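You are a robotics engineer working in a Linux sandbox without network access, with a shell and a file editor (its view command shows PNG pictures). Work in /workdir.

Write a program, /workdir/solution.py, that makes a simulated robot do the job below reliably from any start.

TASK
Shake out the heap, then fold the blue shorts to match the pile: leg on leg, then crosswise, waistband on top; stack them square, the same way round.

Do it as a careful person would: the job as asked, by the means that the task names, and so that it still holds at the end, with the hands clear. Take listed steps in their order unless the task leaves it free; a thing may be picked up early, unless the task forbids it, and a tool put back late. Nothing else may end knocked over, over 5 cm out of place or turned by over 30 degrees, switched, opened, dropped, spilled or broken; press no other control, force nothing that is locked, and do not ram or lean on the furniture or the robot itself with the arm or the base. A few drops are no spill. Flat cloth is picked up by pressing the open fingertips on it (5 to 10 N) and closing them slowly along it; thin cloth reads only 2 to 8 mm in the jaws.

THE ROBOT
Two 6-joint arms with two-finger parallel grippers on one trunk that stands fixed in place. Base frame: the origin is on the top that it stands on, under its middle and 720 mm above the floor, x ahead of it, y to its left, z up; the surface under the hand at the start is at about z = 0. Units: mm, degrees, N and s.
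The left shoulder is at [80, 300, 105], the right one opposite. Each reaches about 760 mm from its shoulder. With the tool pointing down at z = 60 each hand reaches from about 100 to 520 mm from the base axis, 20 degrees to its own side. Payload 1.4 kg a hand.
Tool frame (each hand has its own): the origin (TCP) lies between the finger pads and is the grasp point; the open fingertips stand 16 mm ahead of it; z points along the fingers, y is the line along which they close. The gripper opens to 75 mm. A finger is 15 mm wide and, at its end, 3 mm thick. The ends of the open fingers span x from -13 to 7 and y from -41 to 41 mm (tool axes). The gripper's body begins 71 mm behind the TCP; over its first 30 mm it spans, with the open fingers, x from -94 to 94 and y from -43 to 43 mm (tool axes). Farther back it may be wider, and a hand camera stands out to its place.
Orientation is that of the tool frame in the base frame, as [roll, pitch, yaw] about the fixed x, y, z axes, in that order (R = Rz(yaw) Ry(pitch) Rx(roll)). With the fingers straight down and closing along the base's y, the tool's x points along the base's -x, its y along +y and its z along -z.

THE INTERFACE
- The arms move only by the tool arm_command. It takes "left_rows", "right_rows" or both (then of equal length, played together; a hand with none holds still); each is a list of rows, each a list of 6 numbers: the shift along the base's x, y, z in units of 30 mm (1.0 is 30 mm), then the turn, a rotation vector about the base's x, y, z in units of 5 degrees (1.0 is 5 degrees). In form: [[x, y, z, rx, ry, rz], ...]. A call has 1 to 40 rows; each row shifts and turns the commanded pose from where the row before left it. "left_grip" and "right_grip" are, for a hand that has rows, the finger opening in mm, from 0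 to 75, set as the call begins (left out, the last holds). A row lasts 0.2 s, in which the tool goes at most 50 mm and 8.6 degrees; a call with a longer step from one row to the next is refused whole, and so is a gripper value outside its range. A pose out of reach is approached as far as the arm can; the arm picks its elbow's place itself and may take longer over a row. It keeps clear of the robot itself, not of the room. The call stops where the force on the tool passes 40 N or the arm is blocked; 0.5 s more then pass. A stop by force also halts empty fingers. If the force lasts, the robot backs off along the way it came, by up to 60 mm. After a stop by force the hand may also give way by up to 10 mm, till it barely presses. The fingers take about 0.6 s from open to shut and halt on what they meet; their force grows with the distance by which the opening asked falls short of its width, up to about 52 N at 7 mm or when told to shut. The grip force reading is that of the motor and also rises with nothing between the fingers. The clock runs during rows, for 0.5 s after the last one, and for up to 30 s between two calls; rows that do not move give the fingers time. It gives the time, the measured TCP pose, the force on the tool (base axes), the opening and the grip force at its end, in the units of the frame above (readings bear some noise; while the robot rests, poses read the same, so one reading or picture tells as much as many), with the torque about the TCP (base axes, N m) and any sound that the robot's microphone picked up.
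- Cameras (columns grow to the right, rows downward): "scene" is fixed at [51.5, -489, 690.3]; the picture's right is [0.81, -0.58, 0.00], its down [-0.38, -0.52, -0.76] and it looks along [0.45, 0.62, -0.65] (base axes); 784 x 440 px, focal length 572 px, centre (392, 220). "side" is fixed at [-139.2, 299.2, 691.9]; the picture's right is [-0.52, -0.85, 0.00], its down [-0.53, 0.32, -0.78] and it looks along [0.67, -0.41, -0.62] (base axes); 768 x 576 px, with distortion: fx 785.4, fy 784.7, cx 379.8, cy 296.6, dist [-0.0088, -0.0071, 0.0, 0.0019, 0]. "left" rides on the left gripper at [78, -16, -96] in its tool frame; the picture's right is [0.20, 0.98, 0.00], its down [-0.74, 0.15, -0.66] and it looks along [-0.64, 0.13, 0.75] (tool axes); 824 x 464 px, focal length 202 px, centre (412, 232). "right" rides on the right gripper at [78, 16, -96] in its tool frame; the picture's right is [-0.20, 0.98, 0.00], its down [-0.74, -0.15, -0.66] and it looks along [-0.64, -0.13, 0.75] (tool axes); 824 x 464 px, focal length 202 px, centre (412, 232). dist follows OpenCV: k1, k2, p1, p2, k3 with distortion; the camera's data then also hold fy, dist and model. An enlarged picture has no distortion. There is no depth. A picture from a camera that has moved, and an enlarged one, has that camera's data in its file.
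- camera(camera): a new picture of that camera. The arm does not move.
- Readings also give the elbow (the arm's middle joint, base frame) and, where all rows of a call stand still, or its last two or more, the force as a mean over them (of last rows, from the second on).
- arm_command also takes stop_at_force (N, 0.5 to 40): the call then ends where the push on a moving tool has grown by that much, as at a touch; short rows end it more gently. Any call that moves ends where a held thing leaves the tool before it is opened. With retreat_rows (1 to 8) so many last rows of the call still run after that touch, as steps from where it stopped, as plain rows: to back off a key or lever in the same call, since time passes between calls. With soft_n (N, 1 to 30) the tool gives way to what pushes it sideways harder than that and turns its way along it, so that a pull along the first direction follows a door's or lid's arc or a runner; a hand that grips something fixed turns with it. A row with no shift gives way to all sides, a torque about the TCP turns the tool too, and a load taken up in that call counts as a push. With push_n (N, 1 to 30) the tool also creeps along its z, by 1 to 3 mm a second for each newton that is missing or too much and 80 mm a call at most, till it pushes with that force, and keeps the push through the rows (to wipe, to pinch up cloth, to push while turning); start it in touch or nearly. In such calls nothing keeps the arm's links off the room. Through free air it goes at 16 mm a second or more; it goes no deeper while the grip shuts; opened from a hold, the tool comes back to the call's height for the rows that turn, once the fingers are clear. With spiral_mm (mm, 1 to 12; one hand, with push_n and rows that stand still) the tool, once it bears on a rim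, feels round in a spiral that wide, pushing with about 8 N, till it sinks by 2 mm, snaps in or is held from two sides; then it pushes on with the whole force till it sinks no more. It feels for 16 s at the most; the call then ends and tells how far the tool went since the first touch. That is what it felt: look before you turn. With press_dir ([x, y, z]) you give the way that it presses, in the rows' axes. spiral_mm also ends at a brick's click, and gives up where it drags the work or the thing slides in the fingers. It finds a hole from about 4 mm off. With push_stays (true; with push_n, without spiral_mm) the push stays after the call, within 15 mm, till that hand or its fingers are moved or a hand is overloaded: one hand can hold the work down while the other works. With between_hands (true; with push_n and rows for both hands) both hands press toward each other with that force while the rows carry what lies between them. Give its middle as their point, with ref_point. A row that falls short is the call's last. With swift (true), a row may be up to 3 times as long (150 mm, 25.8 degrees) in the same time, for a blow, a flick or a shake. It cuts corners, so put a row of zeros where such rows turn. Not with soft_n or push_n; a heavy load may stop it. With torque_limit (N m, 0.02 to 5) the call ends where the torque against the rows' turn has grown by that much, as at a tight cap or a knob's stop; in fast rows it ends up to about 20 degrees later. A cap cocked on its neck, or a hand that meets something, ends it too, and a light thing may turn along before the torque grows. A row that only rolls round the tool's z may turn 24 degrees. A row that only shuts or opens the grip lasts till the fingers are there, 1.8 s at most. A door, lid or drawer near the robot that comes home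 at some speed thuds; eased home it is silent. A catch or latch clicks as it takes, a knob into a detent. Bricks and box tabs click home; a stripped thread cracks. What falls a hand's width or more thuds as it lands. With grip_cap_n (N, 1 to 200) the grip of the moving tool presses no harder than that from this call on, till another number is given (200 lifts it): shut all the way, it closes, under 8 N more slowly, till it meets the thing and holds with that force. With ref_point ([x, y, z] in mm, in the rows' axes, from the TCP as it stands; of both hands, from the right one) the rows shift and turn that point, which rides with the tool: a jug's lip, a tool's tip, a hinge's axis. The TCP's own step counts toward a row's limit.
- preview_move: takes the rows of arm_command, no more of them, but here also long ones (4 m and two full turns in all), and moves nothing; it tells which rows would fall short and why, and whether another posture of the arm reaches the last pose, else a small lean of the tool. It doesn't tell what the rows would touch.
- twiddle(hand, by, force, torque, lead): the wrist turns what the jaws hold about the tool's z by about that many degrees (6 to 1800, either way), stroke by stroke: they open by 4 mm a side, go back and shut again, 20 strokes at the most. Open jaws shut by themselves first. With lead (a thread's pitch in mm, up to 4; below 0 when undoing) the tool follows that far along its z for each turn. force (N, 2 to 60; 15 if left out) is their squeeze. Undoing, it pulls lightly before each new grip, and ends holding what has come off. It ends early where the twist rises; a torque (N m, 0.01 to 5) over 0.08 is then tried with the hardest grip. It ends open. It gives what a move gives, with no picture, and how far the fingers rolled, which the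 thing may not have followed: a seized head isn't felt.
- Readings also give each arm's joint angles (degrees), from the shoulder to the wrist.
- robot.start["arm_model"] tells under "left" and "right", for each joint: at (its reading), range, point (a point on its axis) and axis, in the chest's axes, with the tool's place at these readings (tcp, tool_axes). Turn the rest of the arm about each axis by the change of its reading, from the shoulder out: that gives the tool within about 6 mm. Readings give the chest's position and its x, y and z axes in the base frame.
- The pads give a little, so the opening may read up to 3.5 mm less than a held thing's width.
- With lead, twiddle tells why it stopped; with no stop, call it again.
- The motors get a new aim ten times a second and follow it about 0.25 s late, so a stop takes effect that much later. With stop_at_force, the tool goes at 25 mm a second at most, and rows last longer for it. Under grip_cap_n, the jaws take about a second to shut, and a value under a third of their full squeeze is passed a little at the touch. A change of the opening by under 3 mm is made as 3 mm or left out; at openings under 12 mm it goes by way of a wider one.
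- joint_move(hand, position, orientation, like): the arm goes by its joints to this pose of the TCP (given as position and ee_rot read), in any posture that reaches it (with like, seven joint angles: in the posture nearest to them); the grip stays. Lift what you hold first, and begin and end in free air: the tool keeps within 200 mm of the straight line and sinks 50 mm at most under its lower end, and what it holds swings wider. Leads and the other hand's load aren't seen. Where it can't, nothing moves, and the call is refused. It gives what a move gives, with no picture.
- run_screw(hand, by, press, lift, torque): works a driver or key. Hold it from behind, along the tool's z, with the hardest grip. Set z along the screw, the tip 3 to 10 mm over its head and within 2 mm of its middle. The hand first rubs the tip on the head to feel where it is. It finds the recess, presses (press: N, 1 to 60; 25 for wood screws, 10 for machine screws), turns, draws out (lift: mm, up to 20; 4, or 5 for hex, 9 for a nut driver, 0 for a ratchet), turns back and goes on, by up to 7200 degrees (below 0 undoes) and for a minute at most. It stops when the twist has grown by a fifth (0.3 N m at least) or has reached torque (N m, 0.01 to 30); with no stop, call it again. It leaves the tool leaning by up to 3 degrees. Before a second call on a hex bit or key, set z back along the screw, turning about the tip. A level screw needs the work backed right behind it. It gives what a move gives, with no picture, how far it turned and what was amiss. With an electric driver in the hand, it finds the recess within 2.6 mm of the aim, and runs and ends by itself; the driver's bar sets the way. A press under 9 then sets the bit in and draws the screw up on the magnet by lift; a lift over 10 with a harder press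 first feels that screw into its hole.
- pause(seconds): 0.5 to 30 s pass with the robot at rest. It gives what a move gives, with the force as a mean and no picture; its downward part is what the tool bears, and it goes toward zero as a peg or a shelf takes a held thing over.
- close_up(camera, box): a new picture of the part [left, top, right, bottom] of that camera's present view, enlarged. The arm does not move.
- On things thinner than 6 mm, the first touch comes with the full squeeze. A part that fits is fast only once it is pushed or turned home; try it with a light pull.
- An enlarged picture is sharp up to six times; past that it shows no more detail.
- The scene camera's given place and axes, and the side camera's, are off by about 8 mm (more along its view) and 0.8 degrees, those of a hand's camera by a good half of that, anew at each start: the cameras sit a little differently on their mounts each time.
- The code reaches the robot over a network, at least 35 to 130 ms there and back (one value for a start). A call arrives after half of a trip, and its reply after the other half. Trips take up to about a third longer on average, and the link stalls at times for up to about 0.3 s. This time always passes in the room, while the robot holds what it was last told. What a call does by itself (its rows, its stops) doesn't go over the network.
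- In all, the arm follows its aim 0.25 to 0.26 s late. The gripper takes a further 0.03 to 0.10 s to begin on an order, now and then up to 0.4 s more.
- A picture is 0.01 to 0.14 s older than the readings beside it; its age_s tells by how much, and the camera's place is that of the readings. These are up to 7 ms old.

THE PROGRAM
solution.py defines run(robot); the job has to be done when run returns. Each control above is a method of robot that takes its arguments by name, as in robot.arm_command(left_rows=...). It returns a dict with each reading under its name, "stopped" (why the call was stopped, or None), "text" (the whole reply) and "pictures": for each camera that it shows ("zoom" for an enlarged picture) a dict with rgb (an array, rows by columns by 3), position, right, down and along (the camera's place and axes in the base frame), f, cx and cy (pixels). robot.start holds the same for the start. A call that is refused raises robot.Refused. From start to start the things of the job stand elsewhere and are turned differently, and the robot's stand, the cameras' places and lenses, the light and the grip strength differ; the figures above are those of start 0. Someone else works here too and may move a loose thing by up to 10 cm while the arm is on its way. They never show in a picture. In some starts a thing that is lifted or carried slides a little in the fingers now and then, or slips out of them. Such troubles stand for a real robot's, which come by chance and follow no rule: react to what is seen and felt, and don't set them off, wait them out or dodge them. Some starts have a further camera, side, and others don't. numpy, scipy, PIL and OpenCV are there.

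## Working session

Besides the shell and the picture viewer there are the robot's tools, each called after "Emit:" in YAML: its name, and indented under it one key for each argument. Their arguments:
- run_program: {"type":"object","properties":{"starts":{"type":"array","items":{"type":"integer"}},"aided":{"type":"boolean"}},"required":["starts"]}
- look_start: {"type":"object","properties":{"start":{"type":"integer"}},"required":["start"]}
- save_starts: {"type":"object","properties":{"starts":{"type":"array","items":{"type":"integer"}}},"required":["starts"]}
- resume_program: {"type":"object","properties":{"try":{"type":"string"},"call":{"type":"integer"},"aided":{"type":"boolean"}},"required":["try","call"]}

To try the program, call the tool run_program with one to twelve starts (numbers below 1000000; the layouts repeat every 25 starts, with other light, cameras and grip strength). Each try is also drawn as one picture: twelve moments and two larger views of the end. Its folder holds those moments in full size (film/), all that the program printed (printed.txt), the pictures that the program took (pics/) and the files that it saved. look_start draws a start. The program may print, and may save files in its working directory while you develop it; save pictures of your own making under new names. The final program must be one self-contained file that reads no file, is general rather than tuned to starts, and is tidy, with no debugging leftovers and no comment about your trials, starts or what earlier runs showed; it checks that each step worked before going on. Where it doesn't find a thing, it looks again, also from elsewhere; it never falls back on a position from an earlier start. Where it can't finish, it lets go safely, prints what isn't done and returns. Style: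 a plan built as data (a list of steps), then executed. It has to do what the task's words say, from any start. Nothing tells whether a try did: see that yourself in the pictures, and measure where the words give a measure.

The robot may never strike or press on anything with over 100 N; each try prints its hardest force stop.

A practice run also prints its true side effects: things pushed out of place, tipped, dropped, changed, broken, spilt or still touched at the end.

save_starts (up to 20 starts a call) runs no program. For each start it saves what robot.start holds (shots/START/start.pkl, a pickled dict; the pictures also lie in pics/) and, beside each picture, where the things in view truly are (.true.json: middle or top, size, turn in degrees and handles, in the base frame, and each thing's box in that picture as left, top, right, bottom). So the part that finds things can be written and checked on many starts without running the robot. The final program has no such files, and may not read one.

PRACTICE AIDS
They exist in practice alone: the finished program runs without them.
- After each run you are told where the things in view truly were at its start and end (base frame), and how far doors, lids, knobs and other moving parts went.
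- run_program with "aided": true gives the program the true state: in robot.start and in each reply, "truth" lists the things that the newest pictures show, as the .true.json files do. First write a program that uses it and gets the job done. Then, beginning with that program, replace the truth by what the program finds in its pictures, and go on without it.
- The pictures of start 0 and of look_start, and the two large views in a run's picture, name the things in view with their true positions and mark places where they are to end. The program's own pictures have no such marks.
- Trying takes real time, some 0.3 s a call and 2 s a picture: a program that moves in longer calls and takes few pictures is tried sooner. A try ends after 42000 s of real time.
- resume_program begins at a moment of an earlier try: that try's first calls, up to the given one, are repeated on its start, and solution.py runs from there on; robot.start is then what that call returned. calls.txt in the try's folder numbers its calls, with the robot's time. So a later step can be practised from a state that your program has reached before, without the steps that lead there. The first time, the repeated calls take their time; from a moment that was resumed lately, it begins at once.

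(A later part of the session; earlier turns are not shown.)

```bash
cd /workdir; ls; wc -l src/*.py; cat src/h_job.py
```

```text
V.txt
dev
old
pics
runs
shots
solution.py
src
start0
view
   58 src/a_head.py
  342 src/b_arms.py
  168 src/c_pics.py
  127 src/d_cal.py
   72 src/e_eyes.py
  175 src/f_shapes.py
  163 src/g_hands.py
  414 src/h_job.py
 1519 total
# ---------------------------------------------------------------------------- the job

FOLD = 261.5        # from the waistband's edge to the crosswise fold
PILE_SEEN = np.array([-2, -6, 273, 286])  # the pile's edges as they show at the stack's height
SHORT = WAIST - 62  # with less between the hands than this, an end of the waistband is loose
# Ways, as (x, z), to lay hanging shorts down: stretched out, or with a pleat to keep the hems near.
STRETCHED = [(330, 190), (250, 70), (190, 14)]
PLEATED = [(360, 335), (275, 320), (285, 280), (380, 195), (255, 105), (180, 62), (178, 14)]


class Job:
    """The steps of the job. Each ends with a look at the shorts, to see that it worked."""

    def __init__(self, robot):
        self.arms = Arms(robot)
        self.eyes = Eyes(robot, self.arms)
        self.hands = Hands(self.arms, self.eyes)
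        self.pile = self.pile_view = None  # the frame of the pile's top shorts, and a view of them
        self.desk = self.grid = None       # the frame and the cells of the place beside the pile
        self.barred = self.view = None     # the cells that the pile covers; the shorts as last seen
        self.waist_near = False            # whether they lie with their waistband toward the robot
        self.taut = WAIST                  # their span between the hands when they last hung
        self.loose = 0                     # the hand beyond which some waistband then hung
        self.inboard = False               # whether it was meant to, so as to fall open
        self.join = 0.0                    # how far to the left their legs should meet
        self.leg = 165.0                   # how wide each leg has to lie
        self.fold = None                   # where their fold was held, in the pile's frame

    def find_pile(self, pictures):
        grid = Grid((250, -100), (500, 700), 3.0)
        shorts = self.view is not None and grown(filled(grid, self.view.outline), 5)
        view = View(grid, pictures, 40, shorts)
        pile, overlap = fit(view, FOLDED)
        log("pile", pile, overlap)
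        if overlap < 0.8:
            raise Trouble("the pile is not in view")
        self.pile, self.pile_view = pile, view
        self.arms.planner.bumps[2:] = [(pile.place(MIDDLE), 180, 45)]

    def survey(self):
        pictures = self.eyes.survey()
        self.find_pile(pictures)
        self.desk = Frame(np.array([0, np.clip(self.pile.place(MIDDLE)[1] + 410, -40, 175)]), 0)
        self.grid = Grid(self.desk.place([400, 0]), (340, 360), 2.0)
        self.barred = grown(filled(self.grid, self.pile.place(FOLDED)), 14)
        self.see(pictures[-2:])

    def see(self, pictures):
        line = View(self.grid, pictures, barred=self.barred).outline
        box = np.array([at(point, z) for point in line[::5] for z in (0, 40)])
        self.view = View(self.grid, [self.eyes.enlarged(p, box) for p in pictures],
                         barred=self.barred)

    def look(self):
        try:
            self.see(self.eyes.look(LOOKS[0]))
        except Trouble:
            self.see(self.eyes.look(LOOKS[1]))

    def hang(self, span, shakes):
        """Holds the shorts up, draws them taut and shakes them; gives the span that it took."""
        hands, y = self.hands, self.desk.origin[1]
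        hands.carry([hands.both([330, self.arms.tips()[:, 1].mean(), 300],
                                (hands.span() + span) / 2), hands.both([400, y, 560], span)], 60)
        while hands.span() > span - 25 and span < 560:
            span += 40
            hands.carry([hands.both([400, y, 560], span)])
        hands.shake(hands.both([400, y, 560], span), shakes, (50, 0, -90))
        self.taut = hands.span()
        log("span", round(span), round(self.taut))
        return span

    def lay(self, way, aslant=0):
        """Lays the hanging shorts along a way, moving to the right by twice aslant as they land."""
        y = self.desk.origin[1]
        self.hands.carry([
            self.hands.both([x, y + aslant * np.interp(z, (14, 190, 470), (-1, 1, 0)), z],
                            self.taut + 12) for x, z in [(620, 470), (480, 380), *way]], 45)

    def lay_end_out(self):
        """Lays the shorts down so that the waistband's loose end trails out to the side."""
        side = 1 - 2 * self.loose
        self.lay(STRETCHED, 45 * side)
        self.hands.carry([moved({self.loose: self.arms.aim(self.loose)}, [0, -60 * side, 0])])
        self.hands.release()
        self.waist_near = True
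        self.look()

    def lay_down(self):
        """Lays down what a hand still holds, with the held place toward the robot."""
        hands, tips = self.hands, self.arms.tips()
        hands.held = {h: place for h, place in hands.held.items() if self.arms.width(h) > 0.8}
        if any(tips[h, 2] > 90 for h in hands.held):
            self.waist_near = False
            y = self.desk.origin[1] + sum(120 * (2 * h - 1) for h in hands.held)
            span = hands.span() if len(hands.held) == 2 else 300
            hands.twist = {0: -130, 1: -50}
            top = hands.both([380, y, 620], span)
            hands.carry([hands.both(at(tips.mean(0), max(300, tips[0, 2])), span), top], 50)
            hands.shake(top, 2, (50, 0, -90))
            way = [(600, 500), (480, 400), *PLEATED[:4], (230, 50), (195, 14)]
            hands.carry([hands.both([x, y, z], span) for x, z in way], 45)
        hands.release()

    def let_go(self, troubles):
        """Frees the hands, as gently as it can; tells whether it could."""
        for way in (self.lay_down, self.hands.lower, self.hands.release, self.hands.release):
            try:
                way()
                return True
            except troubles as trouble:
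                print(f"Could not put the shorts down: {trouble}.")
        return False

    def withdraw(self, troubles):
        try:
            self.arms.travel(LOOKS[0])
        except troubles as trouble:
            print(f"Could not take the hands away: {trouble}.")

    def look_again(self):
        if self.view is not None and not np.allclose(self.arms.q, LOOKS[0]):
            self.look()

    def make_room(self):
        """Draws a heap that lies against the left arm's foot away from it."""
        corner, (pleat, _) = heap_holds(self.view)
        if norm(pleat - BASES[0, :2]) < 150:
            self.hands.pinch(self.view, {1: from_outside(*corner, 18, 50)}, lift=12)
            self.hands.carry([moved({1: self.arms.aim(1)}, [70, -100, 0])], 30)
            self.hands.release()
            self.look()

    def shake_out(self):
        hands = self.hands
        corner, (pleat, forth) = heap_holds(self.view)
        self.draw("heap", [corner[0], pleat])  # log
        hands.pinch(self.view, {0: from_outside(pleat, forth, 12, 38)}, lift=9)
        aside = self.arms.aim(0).point + at(40 * along(heading(forth) - 50), 0)
        hands.carry([{0: replace(self.arms.aim(0), point=aside, lean=(0, -0.4))}], 30)
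        hands.pinch(self.view, {1: from_outside(*corner, 18, 50)})
        # The pleat is held double: turned like this, its loose end points away from the shorts.
        hands.twist = {0: -135, 1: np.clip(wrap(self.arms.aim(1).yaw), -60, 60) - 90}
        self.hang(290, 3)
        self.loose = 0
        self.lay_end_out()

    def toss(self):
        """Takes the shorts up by a corner, best one at the waistband, and lays them down afresh."""
        hands, seams = self.hands, self.view.outline[waistband(self.view)]

        def rank(tip):
            return norm(seams - tip).min() if len(seams) > 15 else -norm(tip - hands.last)

        for tip, outward in sorted(self.view.corners(), key=lambda corner: rank(corner[0])):
            h = int(self.desk.local(tip)[1] < 0)
            pinches = {h: from_outside(tip, outward, 18, 50)}
            if hands.stance(pinches, 0)[0] < 60:
                hands.pinch(self.view, pinches)
                above = at(self.desk.place([380, 150 - 300 * h]), 200)
                hands.carry([{h: replace(self.arms.aim(h), point=above)}])
                self.lay_down()
                self.look()
                return

    def beside_loose_end(self, tips):
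        """Where to hold the waistband so that a covered or bunched end falls open, if it is so."""
        end, other = tips[self.loose], tips[1 - self.loose]
        width, way = norm(end - other), unit(end - other)
        seams = self.view.outline[waistband(self.view)]
        if len(seams) > 30 and norm(seams - end).min() > 60:
            return seams[norm(seams - other - 150 * way).argmin()]
        if width < self.taut + 5:
            return end - way * min(110, WAIST - width, width - 130)
        return None

    def spread(self):
        hands, beside = self.hands, None
        if self.waist_near:
            tips = waist_corners(self.view, self.desk)
            if self.taut < SHORT and not self.inboard:
                beside = self.beside_loose_end(tips)
            if beside is not None:
                tips[self.loose] = beside
            ends = [(tip, -90) for tip in tips]
        else:
            ends = waistband_ends(self.view, hands.last)
        self.draw("first", [e[0] for e in ends])  # log
        hands.pinch(self.view, {
            h: Pinch(Frame(tip, way).place([8 - 16 * h, 10 + 6 * hands.misses[h]]), way, 40,
                     least=1.9) for h, (tip, way) in enumerate(ends)})
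        span, self.inboard = self.hang(hands.span() + 70, 3), beside is not None
        if self.taut < SHORT:
            if not self.inboard:
                self.loose = int(self.arms.width(1) > self.arms.width(0))
            self.lay_end_out()
            raise Trouble("the hands held only a part of the waistband")
        self.lay(STRETCHED)
        self.peek()  # log
        self.hang(span, 2)
        self.lay(PLEATED)
        hands.release()
        self.waist_near, self.join = self.taut < WAIST + 15, 0.0
        self.look()
        if not self.waist_near:
            raise Trouble("the hands did not hold the waistband")
        log("legs", np.round(leg_widths(self.view, self.desk, self.join)))
        if min(leg_widths(self.view, self.desk, self.join)) < self.leg:
            self.leg -= 15  # a leg that keeps its turn here can still fall open in the next fold
            raise Trouble("a leg lies doubled over")

    def pair_legs(self):
        """Lays the legs' inner corners so close together that one pinch takes both."""
        for most in (25, 27, 32, 40):
            left, right = self.desk.place(inner_hem_corners(self.view, self.desk, self.join))
            log("hems", left, right)
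            if abs(left - right)[0] < 20 and norm(left - right) < most:
                return
            self.join = self.desk.local(right)[1]
            self.draw("pair", [left, right])  # log
            self.hands.pinch(self.view, {0: Pinch(left + [-16, 22], -75, 40)}, lift=20)
            self.hands.carry([moved({0: self.arms.aim(0)}, at(right - left + [0, 9], -8))])
            self.arms.settle([0], 4, 1)
            self.hands.release(30)
            self.look()
        raise Trouble("the legs do not stay side by side")

    def fold_lengthwise(self):
        hands = self.hands
        middle = waist_middle(self.view, *waist_corners(self.view, self.desk))
        left, right = self.desk.place(inner_hem_corners(self.view, self.desk, self.join))
        self.draw("MI", [middle, left, right])  # log
        hands.pinch(self.view, {
            0: Pinch(middle + [52, 0], 0, 60, 120, least=3.5),
            1: Pinch((left + right) / 2 - [24, 0], heading(left - right + [0, 60]) - 90, 75, 70,
                     least=2.85)})
        self.waist_near = False
        tips, y, span = self.arms.tips(), self.desk.origin[1] + 25, 400
        top = hands.both([390, y, 390], span)
        hands.carry([hands.both([370, tips[:, 1].mean(), 200], hands.span() + 50,
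                                heading(tips[0] - tips[1]) % 360 - 25),
                     hands.both([380, y, 330], span - 35, 120), top], 50)
        hands.shake(top, 2, (30, 0, -60))
        log("span", round(hands.span()))
        if self.arms.width(0) < 3.2:
            hands.held.pop(1)
            self.arms.wait(1, {1: 45})
            raise Trouble("a layer of the waistband slid out of the jaws")
        span = min(span, hands.span() + 12)
        # The table is known to reach as far out as the line of the pile's far side.
        depth = (FOLDED[1, 0] - self.pile.local(self.desk.origin)[0]) / along(self.pile.angle)[0]
        lane = Frame(self.desk.place([np.clip(depth - 235, 215, 250), -25]), 12)
        hands.carry([hands.both(at(lane.place([x, 0]), z), span, 102, (0.8, 0.1))
                     for x, z in [(390, 300), (390, 150), (90, 100), (0, 14)]], 45)
        hands.release(25, [(-35, -7, 8)] * 2)
        self.look()
        self.draw("half")  # log
        log("overlap", fit(self.view, HALVED, [-78])[1])
        if fit(self.view, HALVED, [-78])[1] < 0.855:
            raise Trouble("the legs do not lie on each other")

    def check_pile(self):
        if bared(self.eyes.take(1), self.pile_view, self.pile.place(MIDDLE)) > 400:
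            self.find_pile(self.eyes.look(LOOKS[2]) + self.eyes.look(LOOKS[1]))

    def fold_onto_pile(self):
        hands, pile = self.hands, self.pile
        shorts = fit(self.view, HALVED, [-78])[0]
        line = shorts.local(self.view.outline)
        waist = np.median(line[(line[:, 0] < 100) & (abs(line[:, 1] - 90) < 60), 0])
        shorts.origin = shorts.place([waist, 0])
        cloth = shorts.local(self.view.points)
        # A ridge that an earlier pinch has left goes half to each side of the fold.
        fold = FOLD - np.clip((HALVED[:, 0].max() - cloth[:, 0].max()) / 2, 0, 25)
        across = cloth[abs(cloth[:, 0] - fold) < 10, 1]
        inner, outer = across.min(), across.max()
        # A slant in the fold swings the hems outward, the more so the narrower the shorts lie.
        slant = np.clip(11 + 0.2 * (FOLDED[2, 1] + 2 - outer + inner), 6, 16)
        ends = shorts.place([[fold + slant, outer - 32 - 16 * hands.misses[0]],
                             [fold - slant, inner + 38]])
        log("halved", round(shorts.angle), round(waist, 1), cloth.min(0), cloth.max(0))
        # The fingers on the waistband's side stand still, so that its layers stay together.
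        hands.pinch(self.view, {
            h: Pinch(ends[h], shorts.angle + 80, 75, roll, drift=-40 * along(shorts.angle - 10),
                     least=least, either_way=False)
            for h, (roll, least) in enumerate([(-106, 4.5 - 0.5 * hands.misses[0]), (-144, 3.5)])})
        grips = shorts.local(np.array([hands.held[0], hands.held[1]]))
        length, span = grips[:, 0].mean() - 7, norm(grips[0] - grips[1]) - 5
        side, angle = 124 + grips[:, 1].mean() - (inner + outer) / 2, 87.8
        log("grips", grips.round().tolist(), round(span), round(hands.span()))
        log("across", round(inner), round(outer), round(slant), round(side))
        taut = span + 48  # slack between the hands would let the hems curl inward

        def over_pile(ahead, z, span=taut, lean=1.8):
            aims = hands.both(at(pile.place([ahead, side]), z), span, pile.angle + angle)
            aims[0].lean = lean * along(pile.angle + 28)
            return aims

        first = next(s for s in range(2, 200, 5)
                     if norm(pile.place([s - 15, grips[1, 1]]) - BASES[1, :2]) > 132)
        between = self.desk.place([300, -240])
        hands.carry([hands.both(at(ends.mean(0), 110), taut, shorts.angle + angle),
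                     hands.both(at(ends.mean(0), 340), taut, shorts.angle + angle + 10),
                     hands.both(at(between, length + 123), taut, pile.angle + 70),
                     over_pile(first + 10, length + 103)], 45)
        self.peek()  # log
        log("span", round(hands.span()), self.arms.q[0].round(), (self.arms.body(self.arms.q)[1][0] @ [-95, 0, 29]).round())
        way = [(first, length + 58), (first + 5, length - 2), (first + 75, length - 32),
               (length - 30, 105, taut, 0.3), (length, 66, span, 0)]
        hands.carry([over_pile(*stop) for stop in way], 30)
        self.arms.settle((0, 1), 3, 2)
        log("placed", first, pile.local(self.arms.tips()).round().tolist(), self.arms.tips()[:, 2].round())
        self.fold = pile.local(self.arms.tips())
        hands.release(30, [at(reach * along(pile.angle), 22) for reach in (0, 20)])
        self.view = None

    def see_stack(self):
        """A view of the stack; and how far its near, right, far and left edge have moved."""
        grid = Grid(self.pile.place(MIDDLE), 230, 2.0, self.pile.angle)
        view = View(grid, self.eyes.look(LOOKS[1]) + self.eyes.look(LOOKS[2], [1]), 50)
        cloth = self.pile.local(view.points)
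        self.note(view.pictures)  # log
        return view, np.r_[cloth.min(0), cloth.max(0)] - PILE_SEEN

    def straighten_legs(self):
        """Holds the waistband down and tugs the legs' side till it just covers the pile's."""
        hands, pile, spot = self.hands, self.pile, np.array([115, 245])
        waist, reach = pile.place([30, 90]), unit(pile.place(spot) - BASES[0, :2])
        for _ in range(2):
            view, off = self.see_stack()
            lack = 16 - off[3]
            log("lack", round(lack))
            if not 10.5 < abs(lack) < 45:
                return
            hands.pinch(view, {0: Pinch(pile.place(spot), heading(reach), 36, lean=0.5 * reach),
                               1: Pinch(waist, heading(waist - BASES[1, :2]), 30, least=0)}, 18)
            log("took", (pile.local(hands.held[0]) - spot).round())
            spot = pile.local(hands.held[0]) + [0, 18 * np.sign(lack)]
            pulled = replace(self.arms.aim(0), point=at(pile.place(spot), 60), lean=0.5 * reach)
            hands.carry([{0: pulled}], 15)
            self.arms.settle([0], 2, 2)
            log("tugged", (pile.local(self.arms.tips()[0]) - spot).round(), self.arms.tips()[0, 2].round())
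            hands.release(30)

    def smooth(self):
        """Pats down what is left standing up: the waistband's end, and both ends of the fold."""
        for place in ([22, self.fold[0, 1] - 65], *(self.fold + [8, 0])):
            self.hands.pat(self.pile.place(place), 50)

    def check_stack(self):
        off = self.see_stack()[1]
        log("edges", off.round())
        if abs(off).max() > 25:
            raise Trouble(f"an edge of the shorts lies {abs(off).max():.0f} mm from the pile's")


# ---------------------------------------------------------------------------- the plan

@dataclass
class Step:
    name: str
    action: object
    back: int = 0   # how far to go back if it fails twice, or after taking the cloth up
    tries: int = 4
    remedy: object = None  # what to do first once it has failed thrice without taking the cloth up


PLAN = [
    Step("find the pile and the heap", Job.survey, tries=3),
    Step("make room round the heap", Job.make_room, back=-1),
    Step("shake out the heap", Job.shake_out, back=-1),
    Step("spread the shorts by their waistband", Job.spread, tries=10, remedy=Job.toss),
    Step("lay the legs side by side", Job.pair_legs, back=1, tries=3),
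    Step("fold leg on leg", Job.fold_lengthwise, back=2, tries=3),
    Step("see where the pile is", Job.check_pile, tries=2),
    Step("fold crosswise onto the pile", Job.fold_onto_pile, back=4, tries=3),
    Step("lay the legs' side on the pile's", Job.straighten_legs, back=-1),
    Step("smooth the shorts", Job.smooth, back=-1),
    Step("have the stack square", Job.check_stack, tries=1),
]
TIME_LIMIT = 1000  # s


def run(robot):
    # An outline that lacks the part that is sought in it gives a ValueError or an IndexError.
    carry_out(Job(robot), PLAN, (Trouble, robot.Refused, ValueError, IndexError))


def carry_out(job, plan, troubles):
    index, failed, stuck, failures = 0, False, 0, [0] * len(plan)
    while index < len(plan):
        step, lifts = plan[index], job.hands.lifts
        try:
            if failed:
                job.look_again()
            if stuck >= 3 and step.remedy:
                step.remedy(job)
            step.action(job)
            index, failed, stuck = index + 1, False, 0
        except troubles as trouble:
            print(f"Could not {step.name}: {trouble}.")
            log("TROUBLE", step.name, trouble)
            failed, failures[index] = True, failures[index] + 1
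            spent = failures[index] >= step.tries or job.arms.reading["time_s"] > TIME_LIMIT
            free = job.let_go(troubles)
            if spent or not free:
                if free:
                    job.withdraw(troubles)
                print("Not done: " + "; ".join(step.name for step in plan[index:]) + ".")
                return
            stuck = 0 if job.hands.lifts > lifts else stuck + 1
            if not stuck or failures[index] > 1:
                index -= step.back
    print("The shorts lie folded on the pile.")
```

```bash
cd /workdir; cat src/g_hands.py
```

```text
# ---------------------------------------------------------------------------- handling cloth

@dataclass
class Pinch:
    point: np.ndarray
    ridge: float           # heading of the ridge that the jaws are to raise
    opening: float
    roll: float = 0.0      # by how much the wrist will have to roll afterwards
    lean: tuple = (0, 0)
    drift: tuple = (0, 0)  # how far the hand moves while the jaws shut
    least: float = 1.5     # what the jaws read with all the layers; 0 to only hold them down
    either_way: bool = True  # whether the hand may also face the other way along the ridge


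def from_outside(edge, outward, depth, opening):
    """A pinch so far inside an edge, with the hand leaning out to spare what lies behind it."""
    return Pinch(edge - depth * outward, heading(outward), opening, lean=-0.33 * outward)


def moved(aims, shift):
    return {h: replace(aim, point=aim.point + shift) for h, aim in aims.items()}


def drawn_back(aims, height):
    return {h: replace(aim, point=aim.point - height * at(aim.lean, -1)) for h, aim in aims.items()}


class Hands:
    """Pinches, carries, shakes and lets go of cloth."""

    def __init__(self, arms, eyes):
        self.arms, self.eyes, self.planner = arms, eyes, arms.planner
        self.held = {}    # for each hand that holds cloth, where it took it
        self.twist = {}   # each hand's yaw against the line from the right hand to the left one
        self.lifts = 0    # how often the cloth has been taken up to be carried
        self.misses = [0, 0]     # how many pinches in a row each hand has missed, two at the most
        self.last = np.zeros(2)  # where it was last let go
        self.doubted = None      # its outline before it seemed to have moved

    def stance(self, pinches, z):
        """The cost, the posture and the aims of the best way to make these pinches."""
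        kept = {h: self.arms.aim(h) for h in self.held if h not in pinches}
        rest = np.array([self.arms.q[h] if h in kept else PARKED[h] for h in (0, 1)])
        ways, turns = [], [(0, 180) if p.either_way else (0,) for p in pinches.values()]
        for tilt, *flips in itertools.product((0, 35), *turns):
            aims = {h: Aim(at(p.point, z), wrap(p.ridge + flip), 1, p.lean)
                    for (h, p), flip in zip(pinches.items(), flips)}
            q = self.planner.solve(self.planner.afresh(rest, aims, tilt), {**aims, **kept}, rest)
            faults, wishes = self.planner.cost(q, aims)
            rolls = sum((max(0, abs(q[h, 5] + p.roll) - 90) / 15) ** 2 for h, p in pinches.items())
            ways.append((5 * faults + wishes + rolls, q, aims, kept))
        return min(ways, key=lambda way: way[0])

    def pinch(self, view, pinches, lift=40):
        arms = self.arms
        cost, q, aims, kept = self.stance(pinches, view.z - 3)
        log("pinch", round(cost, 1), q.round().tolist(), {h: (a.point.round(), round(a.yaw), round(facing(arms.body(q)[1][h]))) for h, a in aims.items()})
        if cost > 150:
            raise Trouble("the cloth is out of reach")
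        arms.travel(self.planner.solve(q, {**kept, **drawn_back(aims, 55)}),
                    {h: float(p.opening) for h, p in pinches.items()})
        if not kept:
            self.check_place(view, pinches)
        arms.carry([{**kept, **drawn_back(aims, 25)}], 25, keep_bias=True)
        arms.settle(aims, 2, 2)
        offs = [arms.tips()[h] - aim.point for h, aim in drawn_back(aims, 25).items()]
        log("offs", np.round(offs).tolist())
        if (np.abs(offs) > [20, 20, 40]).any():
            raise Trouble("a hand did not get to the cloth")
        thin, hovering = aims, arms.bias
        for force in (7, 4, 4):
            arms.press(thin, force)
            self.shut({h: pinches[h] for h in thin if pinches[h].least}, aims)
            log("TRY", force, {h: (pinches[h].least, round(pinches[h].opening), arms.width(h), arms.tips()[h] - aims[h].point) for h in thin})
            thin = {h: aims[h] for h in thin if arms.width(h) < pinches[h].least}
            if not thin:
                break
            arms.wait(1, {h: float(pinches[h].opening) for h in thin})
        self.held.update({h: arms.tips()[h, :2] for h in aims})
        self.misses = [min(n + (h in thin), 2) if thin else 0 for h, n in enumerate(self.misses)]
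        if thin:
            arms.bias = hovering
            self.release()
            raise Trouble("the jaws did not catch all of the cloth")
        lifted = {h: replace(aims[h], point=at(self.held[h], view.z + lift))
                  for h in aims if pinches[h].least}
        self.twist = {h: arms.aim(h).yaw - heading(np.subtract(*arms.tips())) for h in (0, 1)}
        self.lifts += lift > 30
        self.carry([{**kept, **lifted}], 30)

    def check_place(self, view, pinches):
        """Sees from close by that the cloth has not moved, unless a second look has shown that."""
        before = self.doubted is not None and filled(view.grid, self.doubted)
        self.doubted = None
        if (view.cloth ^ before).sum() > 0.07 * view.cloth.sum():
            if any(bared(self.eyes.take(h), view, p.point) > 1200 for h, p in pinches.items()):
                self.doubted = view.outline
                raise Trouble("the cloth no longer lies where it was seen")

    def shut(self, pinches, aims):
        """Shuts the jaws slowly along the cloth, then squeezes it.

        Only under a cap do the jaws follow up as thick cloth gives, so the cap is lifted last.
        """
        arms, grips = self.arms, dict.fromkeys(pinches, 0)
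        goal = {h: replace(aims[h], point=aims[h].point + at(p.drift, 0))
                for h, p in pinches.items() if np.any(p.drift)}
        arms.play(arms.route([goal], 5) if goal else [arms.q], grips, grip_cap_n=25)
        for cap in (45, 200):
            arms.wait(1, grips, grip_cap_n=cap)

    def check(self):
        for h in self.held:
            if not 0.8 < self.arms.width(h) < 40:
                raise Trouble(f"the {HANDS[h]} hand holds no cloth")

    def carry(self, stops, step=40):
        self.arms.carry(stops, step)
        self.check()

    def span(self):
        return norm(np.subtract(*self.arms.tips()))

    def both(self, middle, span, angle=90.0, lean=(0, 0)):
        """Aims for both hands, the left one lying at that heading from the right one."""
        half = at(along(angle) * span / 2, 0)
        return {h: Aim(middle + side * half, self.twist[h] + angle, lean=lean)
                for h, side in enumerate((1, -1))}

    def shake(self, aims, times, stroke):
        top = self.arms.q
        low = self.planner.solve(top, moved(aims, stroke), rounds=15)
        self.arms.play([low, low, top, top] * times, swift=True)
        self.check()

    def release(self, opening=45, strokes=None):
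        """Opens the jaws and lifts them, after a stroke that smooths out what they gathered."""
        aims, self.held = {h: self.arms.aim(h) for h in self.held}, {}
        if aims:
            self.last = np.mean([aim.point[:2] for aim in aims.values()], 0)
            self.arms.wait(1, dict.fromkeys(aims, opening))
            for h, stroke in enumerate(strokes or []):
                aims[h].point = aims[h].point + stroke
            self.arms.carry([aims, moved(aims, 65 * UP)], keep_bias=True)

    def lower(self):
        """Brings what is held straight down, and lets go of it."""
        aims = {h: self.arms.aim(h) for h in self.held}
        if aims:
            self.arms.carry([{h: replace(aim, point=at(aim.point, min(aim.point[2], 70)))
                              for h, aim in aims.items()}], 30)
        self.release()

    def pat(self, point, z):
        """Presses lightly on cloth at that height, with the hand that gets there best."""
        ways = [self.stance({h: Pinch(point, heading(point - BASES[h, :2]), 40)}, z)
                for h in (0, 1)]
        cost, q, aims, _ = min(ways, key=lambda way: way[0])
        if cost > 150:
            raise Trouble("the cloth is out of reach")
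        self.arms.travel(self.planner.solve(q, moved(aims, 70 * UP)), dict.fromkeys(aims, 40), 170)
        self.arms.press(aims, 4)
        self.arms.carry([moved(aims, 80 * UP)], keep_bias=True)
```

```bash
cd /workdir; cat src/a_head.py src/f_shapes.py src/e_eyes.py
```

```text
"""Shake out a heap of shorts, fold them like those on the pile and stack them there.

Lengths are in mm and angles in degrees, in the robot's base frame. Hands are numbered:
0 is the left one and 1 the right one.
"""
import itertools
import re
from dataclasses import dataclass, replace

import cv2
import numpy as np
from scipy.spatial.distance import cdist
from scipy.spatial.transform import Rotation

HANDS = ("left", "right")
UP = np.array([0.0, 0.0, 1.0])


class Trouble(Exception):
    """A step did not work."""


def unit(v):
    v = np.asarray(v, float)
    return v / np.maximum(np.linalg.norm(v, axis=-1, keepdims=True), 1e-9)


def norm(v):
    return np.linalg.norm(v, axis=-1)


def wrap(angle):
    return (angle + 180) % 360 - 180


def heading(v):
    return np.degrees(np.arctan2(v[..., 1], v[..., 0]))


def along(angle):
    return np.stack([np.cos(np.radians(angle)), np.sin(np.radians(angle))], -1)


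def at(point, z):
    return np.array([point[0], point[1], z], float)


def spin(axis, angle):
    """Rotation matrices about the x (0), y (1) or z (2) axis."""
    c, s = np.cos(np.radians(angle)), np.sin(np.radians(angle))
    i, j = (axis + 1) % 3, (axis + 2) % 3
    turn = np.zeros(np.shape(angle) + (3, 3))
    turn[..., axis, axis] = 1
    turn[..., i, i] = turn[..., j, j] = c
    turn[..., j, i], turn[..., i, j] = s, -s
    return turn


# ---------------------------------------------------------------------------- the shorts' shapes

WAIST = 370.0  # the width of the flat waistband
# Outlines from the middle of the waistband: along the centre fold, then to the left of it.
HALVED = np.array([[0, 0], [290, 0], [470, 40], [470, 285], [275, 268], [45, 192], [0, 190]])
FOLDED = np.array([[0, 0], [268, 0], [268, 266], [70, 286], [70, 205], [45, 192], [0, 190]])
MIDDLE = np.array([136, 145])  # of the folded shorts


@dataclass
class Frame:
    origin: np.ndarray
    angle: float

    def place(self, local):
        return self.origin + np.asarray(local) @ along(self.angle + np.array([0, 90]))

    def local(self, points):
        return (points[..., :2] - self.origin) @ along(self.angle + np.array([0, 90])).T


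def filled(grid, polygon):
    cells = np.rint(grid.cells(polygon)[:, ::-1] * 16).astype(np.int32)
    return cv2.fillPoly(np.zeros(grid.shape, np.uint8), [cells], 1, shift=4) > 0


def fit(view, shape, angles=range(0, 360, 30)):
    """The frame that lays a shape on the cloth of a view, and the share that they overlap."""
    moments = cv2.moments(np.float32(shape))
    middle = np.array([moments["m10"], moments["m01"]]) / moments["m00"]
    sides = np.roll(shape, -1, 0) - shape
    normals, fits = along(heading(sides) - 90), []
    outline = view.outline[view.grid.read(grown(view.open, -3), view.outline)]
    for angle in angles:
        frame = Frame(view.points.mean(0) - Frame(0, angle).place(middle), angle)
        for scale in (60, 40, 30, 20, 15, 10, 7, 5, 5, 5):
            line = frame.local(outline[::3])
            t = np.clip(((line[:, None] - shape) * sides).sum(-1) / norm(sides) ** 2, 0, 1)
            gaps = norm(line[:, None] - shape - t[..., None] * sides)
            normal, weight = normals[gaps.argmin(1)], 1 / (1 + (gaps.min(1) / scale) ** 2)
            off = ((line - shape[gaps.argmin(1)]) * normal).sum(1)
            slope = np.c_[normal, line[:, 0] * normal[:, 1] - line[:, 1] * normal[:, 0]]
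            step = np.linalg.lstsq(slope * weight[:, None], off * weight, rcond=None)[0]
            frame = Frame(frame.place(step[:2]), wrap(frame.angle + np.degrees(step[2])))
        mask = filled(view.grid, frame.place(shape)) & view.open
        fits.append((frame, (mask & view.cloth).sum() / (mask | view.cloth).sum()))
    return max(fits, key=lambda pair: pair[1])


def depths(line):
    """How far inside its hull each point of an outline lies."""
    hull = cv2.convexHull(np.float32(line))
    return np.array([cv2.pointPolygonTest(hull, tuple(p), True) for p in line])


def heap_holds(view):
    """The corner that juts farthest out of a heap, and the tip of the next pleat on its left.

    Each is given as a point of the outline and the direction out of the heap there.
    """
    depth, found = depths(view.outline), []
    for tip, outward in view.corners():
        order = (norm(view.outline - tip).argmin() - np.arange(len(depth))) % len(depth)
        notches = depth[order] - depth[order[0]]
        pleat = view.outline[np.roll(order, -notches[:35].argmax())]
        bulge = pleat[:50] @ along(heading(pleat[50] - pleat[0]) + 90)
        edge = pleat[:50][bulge > bulge.max() - 2].mean(0)
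        forth = along(heading(pleat[47] - pleat[34]) + 90)
        found.append((min(notches[:35].max(), notches[-35:].max()), (tip, outward), (edge, forth)))
    if not found:
        raise Trouble("the heap shows no corner")
    return max(found, key=lambda holds: holds[0])[1:]


def waistband(view):
    """For each point of the outline, whether the waistband's two seams run along inside it."""
    line = view.outline
    tangents = heading(np.roll(line, -8, 0) - np.roll(line, 8, 0))[::3, None] + [-12, -6, 0, 6, 12]
    depth, aside = np.mgrid[2:62, -16:17:2][..., None]
    patches = (line[::3, None, None, None] + depth * along(tangents + 90)[:, :, None, None]
               + aside * along(tangents)[:, :, None, None])
    points = np.insert(patches, 2, 10, axis=-1).reshape(len(tangents), -1, 3)
    clearness = 0
    for picture in view.pictures:
        rgb, seen = picture.sample(points)
        shade = np.log(rgb[..., 1:].sum(-1) + 10).reshape(patches.shape[:-1]).mean(-1)
        blue = seen & (blueness(rgb) - picture.wood_blue > 0.3)
        blue = blue.reshape(patches.shape[:-1]).all(-1)
        outer, inner = shade[..., :-6], shade[..., 6:]
        seam = np.minimum(outer, inner) - shade[..., 3:-3] - 0.3 * abs(outer - inner)
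        faint = np.max([(seam * blue[..., :-6])[..., k:k - 22] for k in range(8)], 0)
        clearness = np.maximum(clearness, np.minimum(seam[..., 22:], 2 * faint).max((1, 2)))
    smooth = np.median([np.roll(clearness, k) for k in range(-2, 3)], 0)
    return np.repeat(smooth > 0.025, 3)[:len(line)]


def waistband_ends(view, near):
    """Both ends of the waistband as far as it shows, best near a point; and the way it runs there.

    Seen from outside the cloth, the first is its left end, and it runs to the right.
    """
    line = view.outline
    found = np.flatnonzero(waistband(view))
    if len(found) < 15:
        raise Trouble("the waistband does not show")
    gaps = np.diff(found, append=found[0] + len(line))
    found = np.unwrap(np.roll(found, -1 - gaps.argmax()), period=len(line)).astype(int)
    found = found[0] + (found - found[0]) % len(line)
    pieces = np.split(found, 1 + np.flatnonzero(np.diff(found) > 7))
    found = np.concatenate([p for p in pieces if 4 * len(p) > max(map(len, pieces))])
    stretches = np.split(found, 1 + np.flatnonzero(np.diff(found) > 30))
    best = max(stretches, key=lambda s: 4 * len(s) - norm(line[s % len(line)] - near).min())
    ends = []
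    for last, way in ((best[0], -1), (best[-1], 1)):
        beyond = line[(last + way * np.arange(-20, 22)) % len(line)]
        outward = heading(beyond[18] - beyond[0])
        tip = beyond[15:][(beyond[15:] @ along(outward - 50 * way)).argmax()]
        ends.append((tip, outward + 90 * (1 - way)))
    return ends


def waist_corners(view, frame):
    """The left and the right end of the waistband, in a frame along the legs."""
    line = frame.local(view.outline)
    near = line[:, 0] < line[:, 0].min() + 75
    sharpness = np.clip(180 - view.bends()[1], 0, 100)[near, None]
    return view.outline[near][(line[near] @ [[-1, -1], [1.15, -0.9]] + sharpness / 5).argmax(0)]


def waist_middle(view, left, right):
    """The middle of the waistband's edge.

    As far as an end of the waistband may be tucked in, the centre seam tells where its middle is.
    """
    waist = Frame((left + right) / 2, heading(left - right) - 90)
    line = waist.local(view.outline)
    line = line[line[:, 0] < 70]
    sides = np.arange(-70, 71)
    edge = np.c_[line[abs(line[:, 1:] - sides).argmin(0), 0], sides]
    grid = Grid(waist.place([90, 0]), 100, 1.0, waist.angle)
    ways = np.arange(8, 80, 2)[:, None, None] * along(np.arange(-12, 13)) + [42, 0]
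    seams = grid.read(view.lines(grid), waist.place(edge[:, None, None] + ways))
    clearness = np.percentile(seams, 30, axis=1).max(1)
    best = (np.sqrt(clearness) / (1 + (sides / 50) ** 2)).argmax()
    tucked = max(0, int(WAIST - norm(left - right)) // 2)
    return waist.place(edge[np.clip(best, 70 - tucked, 70 + tucked)])


def inner_hem_corners(view, frame, join):
    """The left and the right leg's corner at the gap between them, in a frame along the legs.

    Where no gap shows, both are the end of the clearest crease near the side that join gives.
    """
    line = frame.local(view.outline)
    hems = (line[:, 0] > 280) & (abs(line[:, 1]) < 80)
    if not hems.any():
        raise Trouble("the legs do not lie out")
    gap = np.roll(line, -(depths(line) * hems).argmax(), 0)
    left, right = gap[:120], gap[-120:]
    left, right = left[(left @ [1, -0.8]).argmax()], right[(right @ [1, 0.8]).argmax()]
    if min(left[0], right[0]) > gap[0, 0] + 60:
        return left, right
    ends = line[hems]
    ways = np.arange(10, 80, 2)[:, None, None] * along(np.arange(156, 205, 2))
    seams = view.creases(frame.place(ends[:, None, None] + ways))
    clearness = np.percentile(seams, 35, axis=1).max(1) / (1 + ((ends[:, 1] - join) / 40) ** 2)
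    return (ends[clearness.argmax()],) * 2


def leg_widths(view, frame, join):
    """How wide the left and the right leg lie at their hems."""
    left, right = inner_hem_corners(view, frame, join)
    line = frame.local(view.outline)
    sides = line[line[:, 0] > min(left[0], right[0]) - 50, 1]
    return sides.max() - left[1], right[1] - sides.min()
# ---------------------------------------------------------------------------- looking

# Postures from which the hands' cameras look down on the table; the first sees its middle best.
LOOKS = np.array([[[-24, -21, 53, 83, -4, -87], [-26, 5, 61, 82, -54, 93]],
                  [[26, 5, 61, 82, 54, -93], [24, -21, 53, 83, 4, 87]],
                  [[66, -17, 90, 83, 36, -108], [-70, -10, 80, 83, -36, 105]]], float)


class Eyes:
    """Takes pictures, and brings them all into one frame."""

    def __init__(self, robot, arms):
        self.robot, self.arms, self.marks, self.errors = robot, arms, [], np.zeros((2, 12))

    def take(self, h):
        data = self.robot.camera(camera=HANDS[h])["pictures"][HANDS[h]]
        picture = Picture(data, h, self.arms.measured(), self.arms.body.home)
        return picture.corrected(self.errors[h].copy())

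    def enlarged(self, picture, points):
        """A sharper picture of these points, from a camera that has not moved since."""
        uv, size = picture.pixels(points), np.array(picture.rgb.shape[1::-1])
        low = np.clip(uv.min(0) - 15, 0, size - 60)
        high = np.clip(uv.max(0) + 15, low + 60, size)
        data = self.robot.close_up(camera=HANDS[picture.h], box=[int(v) for v in (*low, *high)])
        large = Picture(data["pictures"]["zoom"], picture.h, picture.q, picture.home)
        large.place, large.axes, large.wood_blue = picture.place, picture.axes, picture.wood_blue
        return large

    def pose(self, looks, hands):
        goal = self.arms.q.copy()
        goal[list(hands)] = looks[list(hands)]
        self.arms.travel(goal, dict.fromkeys(hands, 75))
        self.arms.wait()
        return [self.take(h) for h in hands]

    def survey(self):
        """Pictures from all postures; their fit gives the errors of the joints and the cameras."""
        self.errors, chance = np.zeros((2, 12)), np.random.default_rng(0)
        pictures = [picture for looks in LOOKS[::-1] for picture in self.pose(looks, (0, 1))]
        seats = np.pad([mount_error(pictures[h::2]) for h in (0, 1)], [(0, 0), (6, 3)])
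        # A fit that has locked on to chance likenesses is begun again from other errors.
        for attempt in range(8):
            self.errors = seats + chance.normal(0, 0.6 * LASTING, (2, 12)) * (attempt > 0)
            self.marks = [Landmarks(p.corrected(self.errors[p.h].copy())) for p in pictures]
            self.errors += true_up(self.marks, lasting=LASTING)
            shares = [picture.agreement for picture in pictures]
            log("survey", np.round(shares, 2).tolist())
            if min(shares) > 0.15 and np.mean(shares) > 0.57 - 0.03 * attempt:
                self.arms.planner.body = Body(self.arms.body.home, self.errors[:, :6])
                return pictures
        raise Trouble("the pictures do not fit together")

    def look(self, looks, hands=(0, 1)):
        """Pictures from these postures, taken anew while one does not fit those of the survey."""
        for _ in range(3):
            pictures = self.pose(looks, hands)
            true_up([Landmarks(picture) for picture in pictures], self.marks)
            log("agree", [round(p.agreement, 2) for p in pictures])
            if min(picture.agreement for picture in pictures) > 0.3:
                break
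        return pictures


def bared(picture, view, point):
    """The area around a point where a view had cloth and a newer picture shows wood."""
    grid = view.grid
    inside = grown(view.cloth, -7) & (norm(grid.points - point) < 180)
    cv2.fillPoly(picture.clear, [GRIPPER_OUTLINE], 0)
    return (picture.sort(grid.raised(view.z))[inside] < 0).sum() * grid.cell ** 2
```

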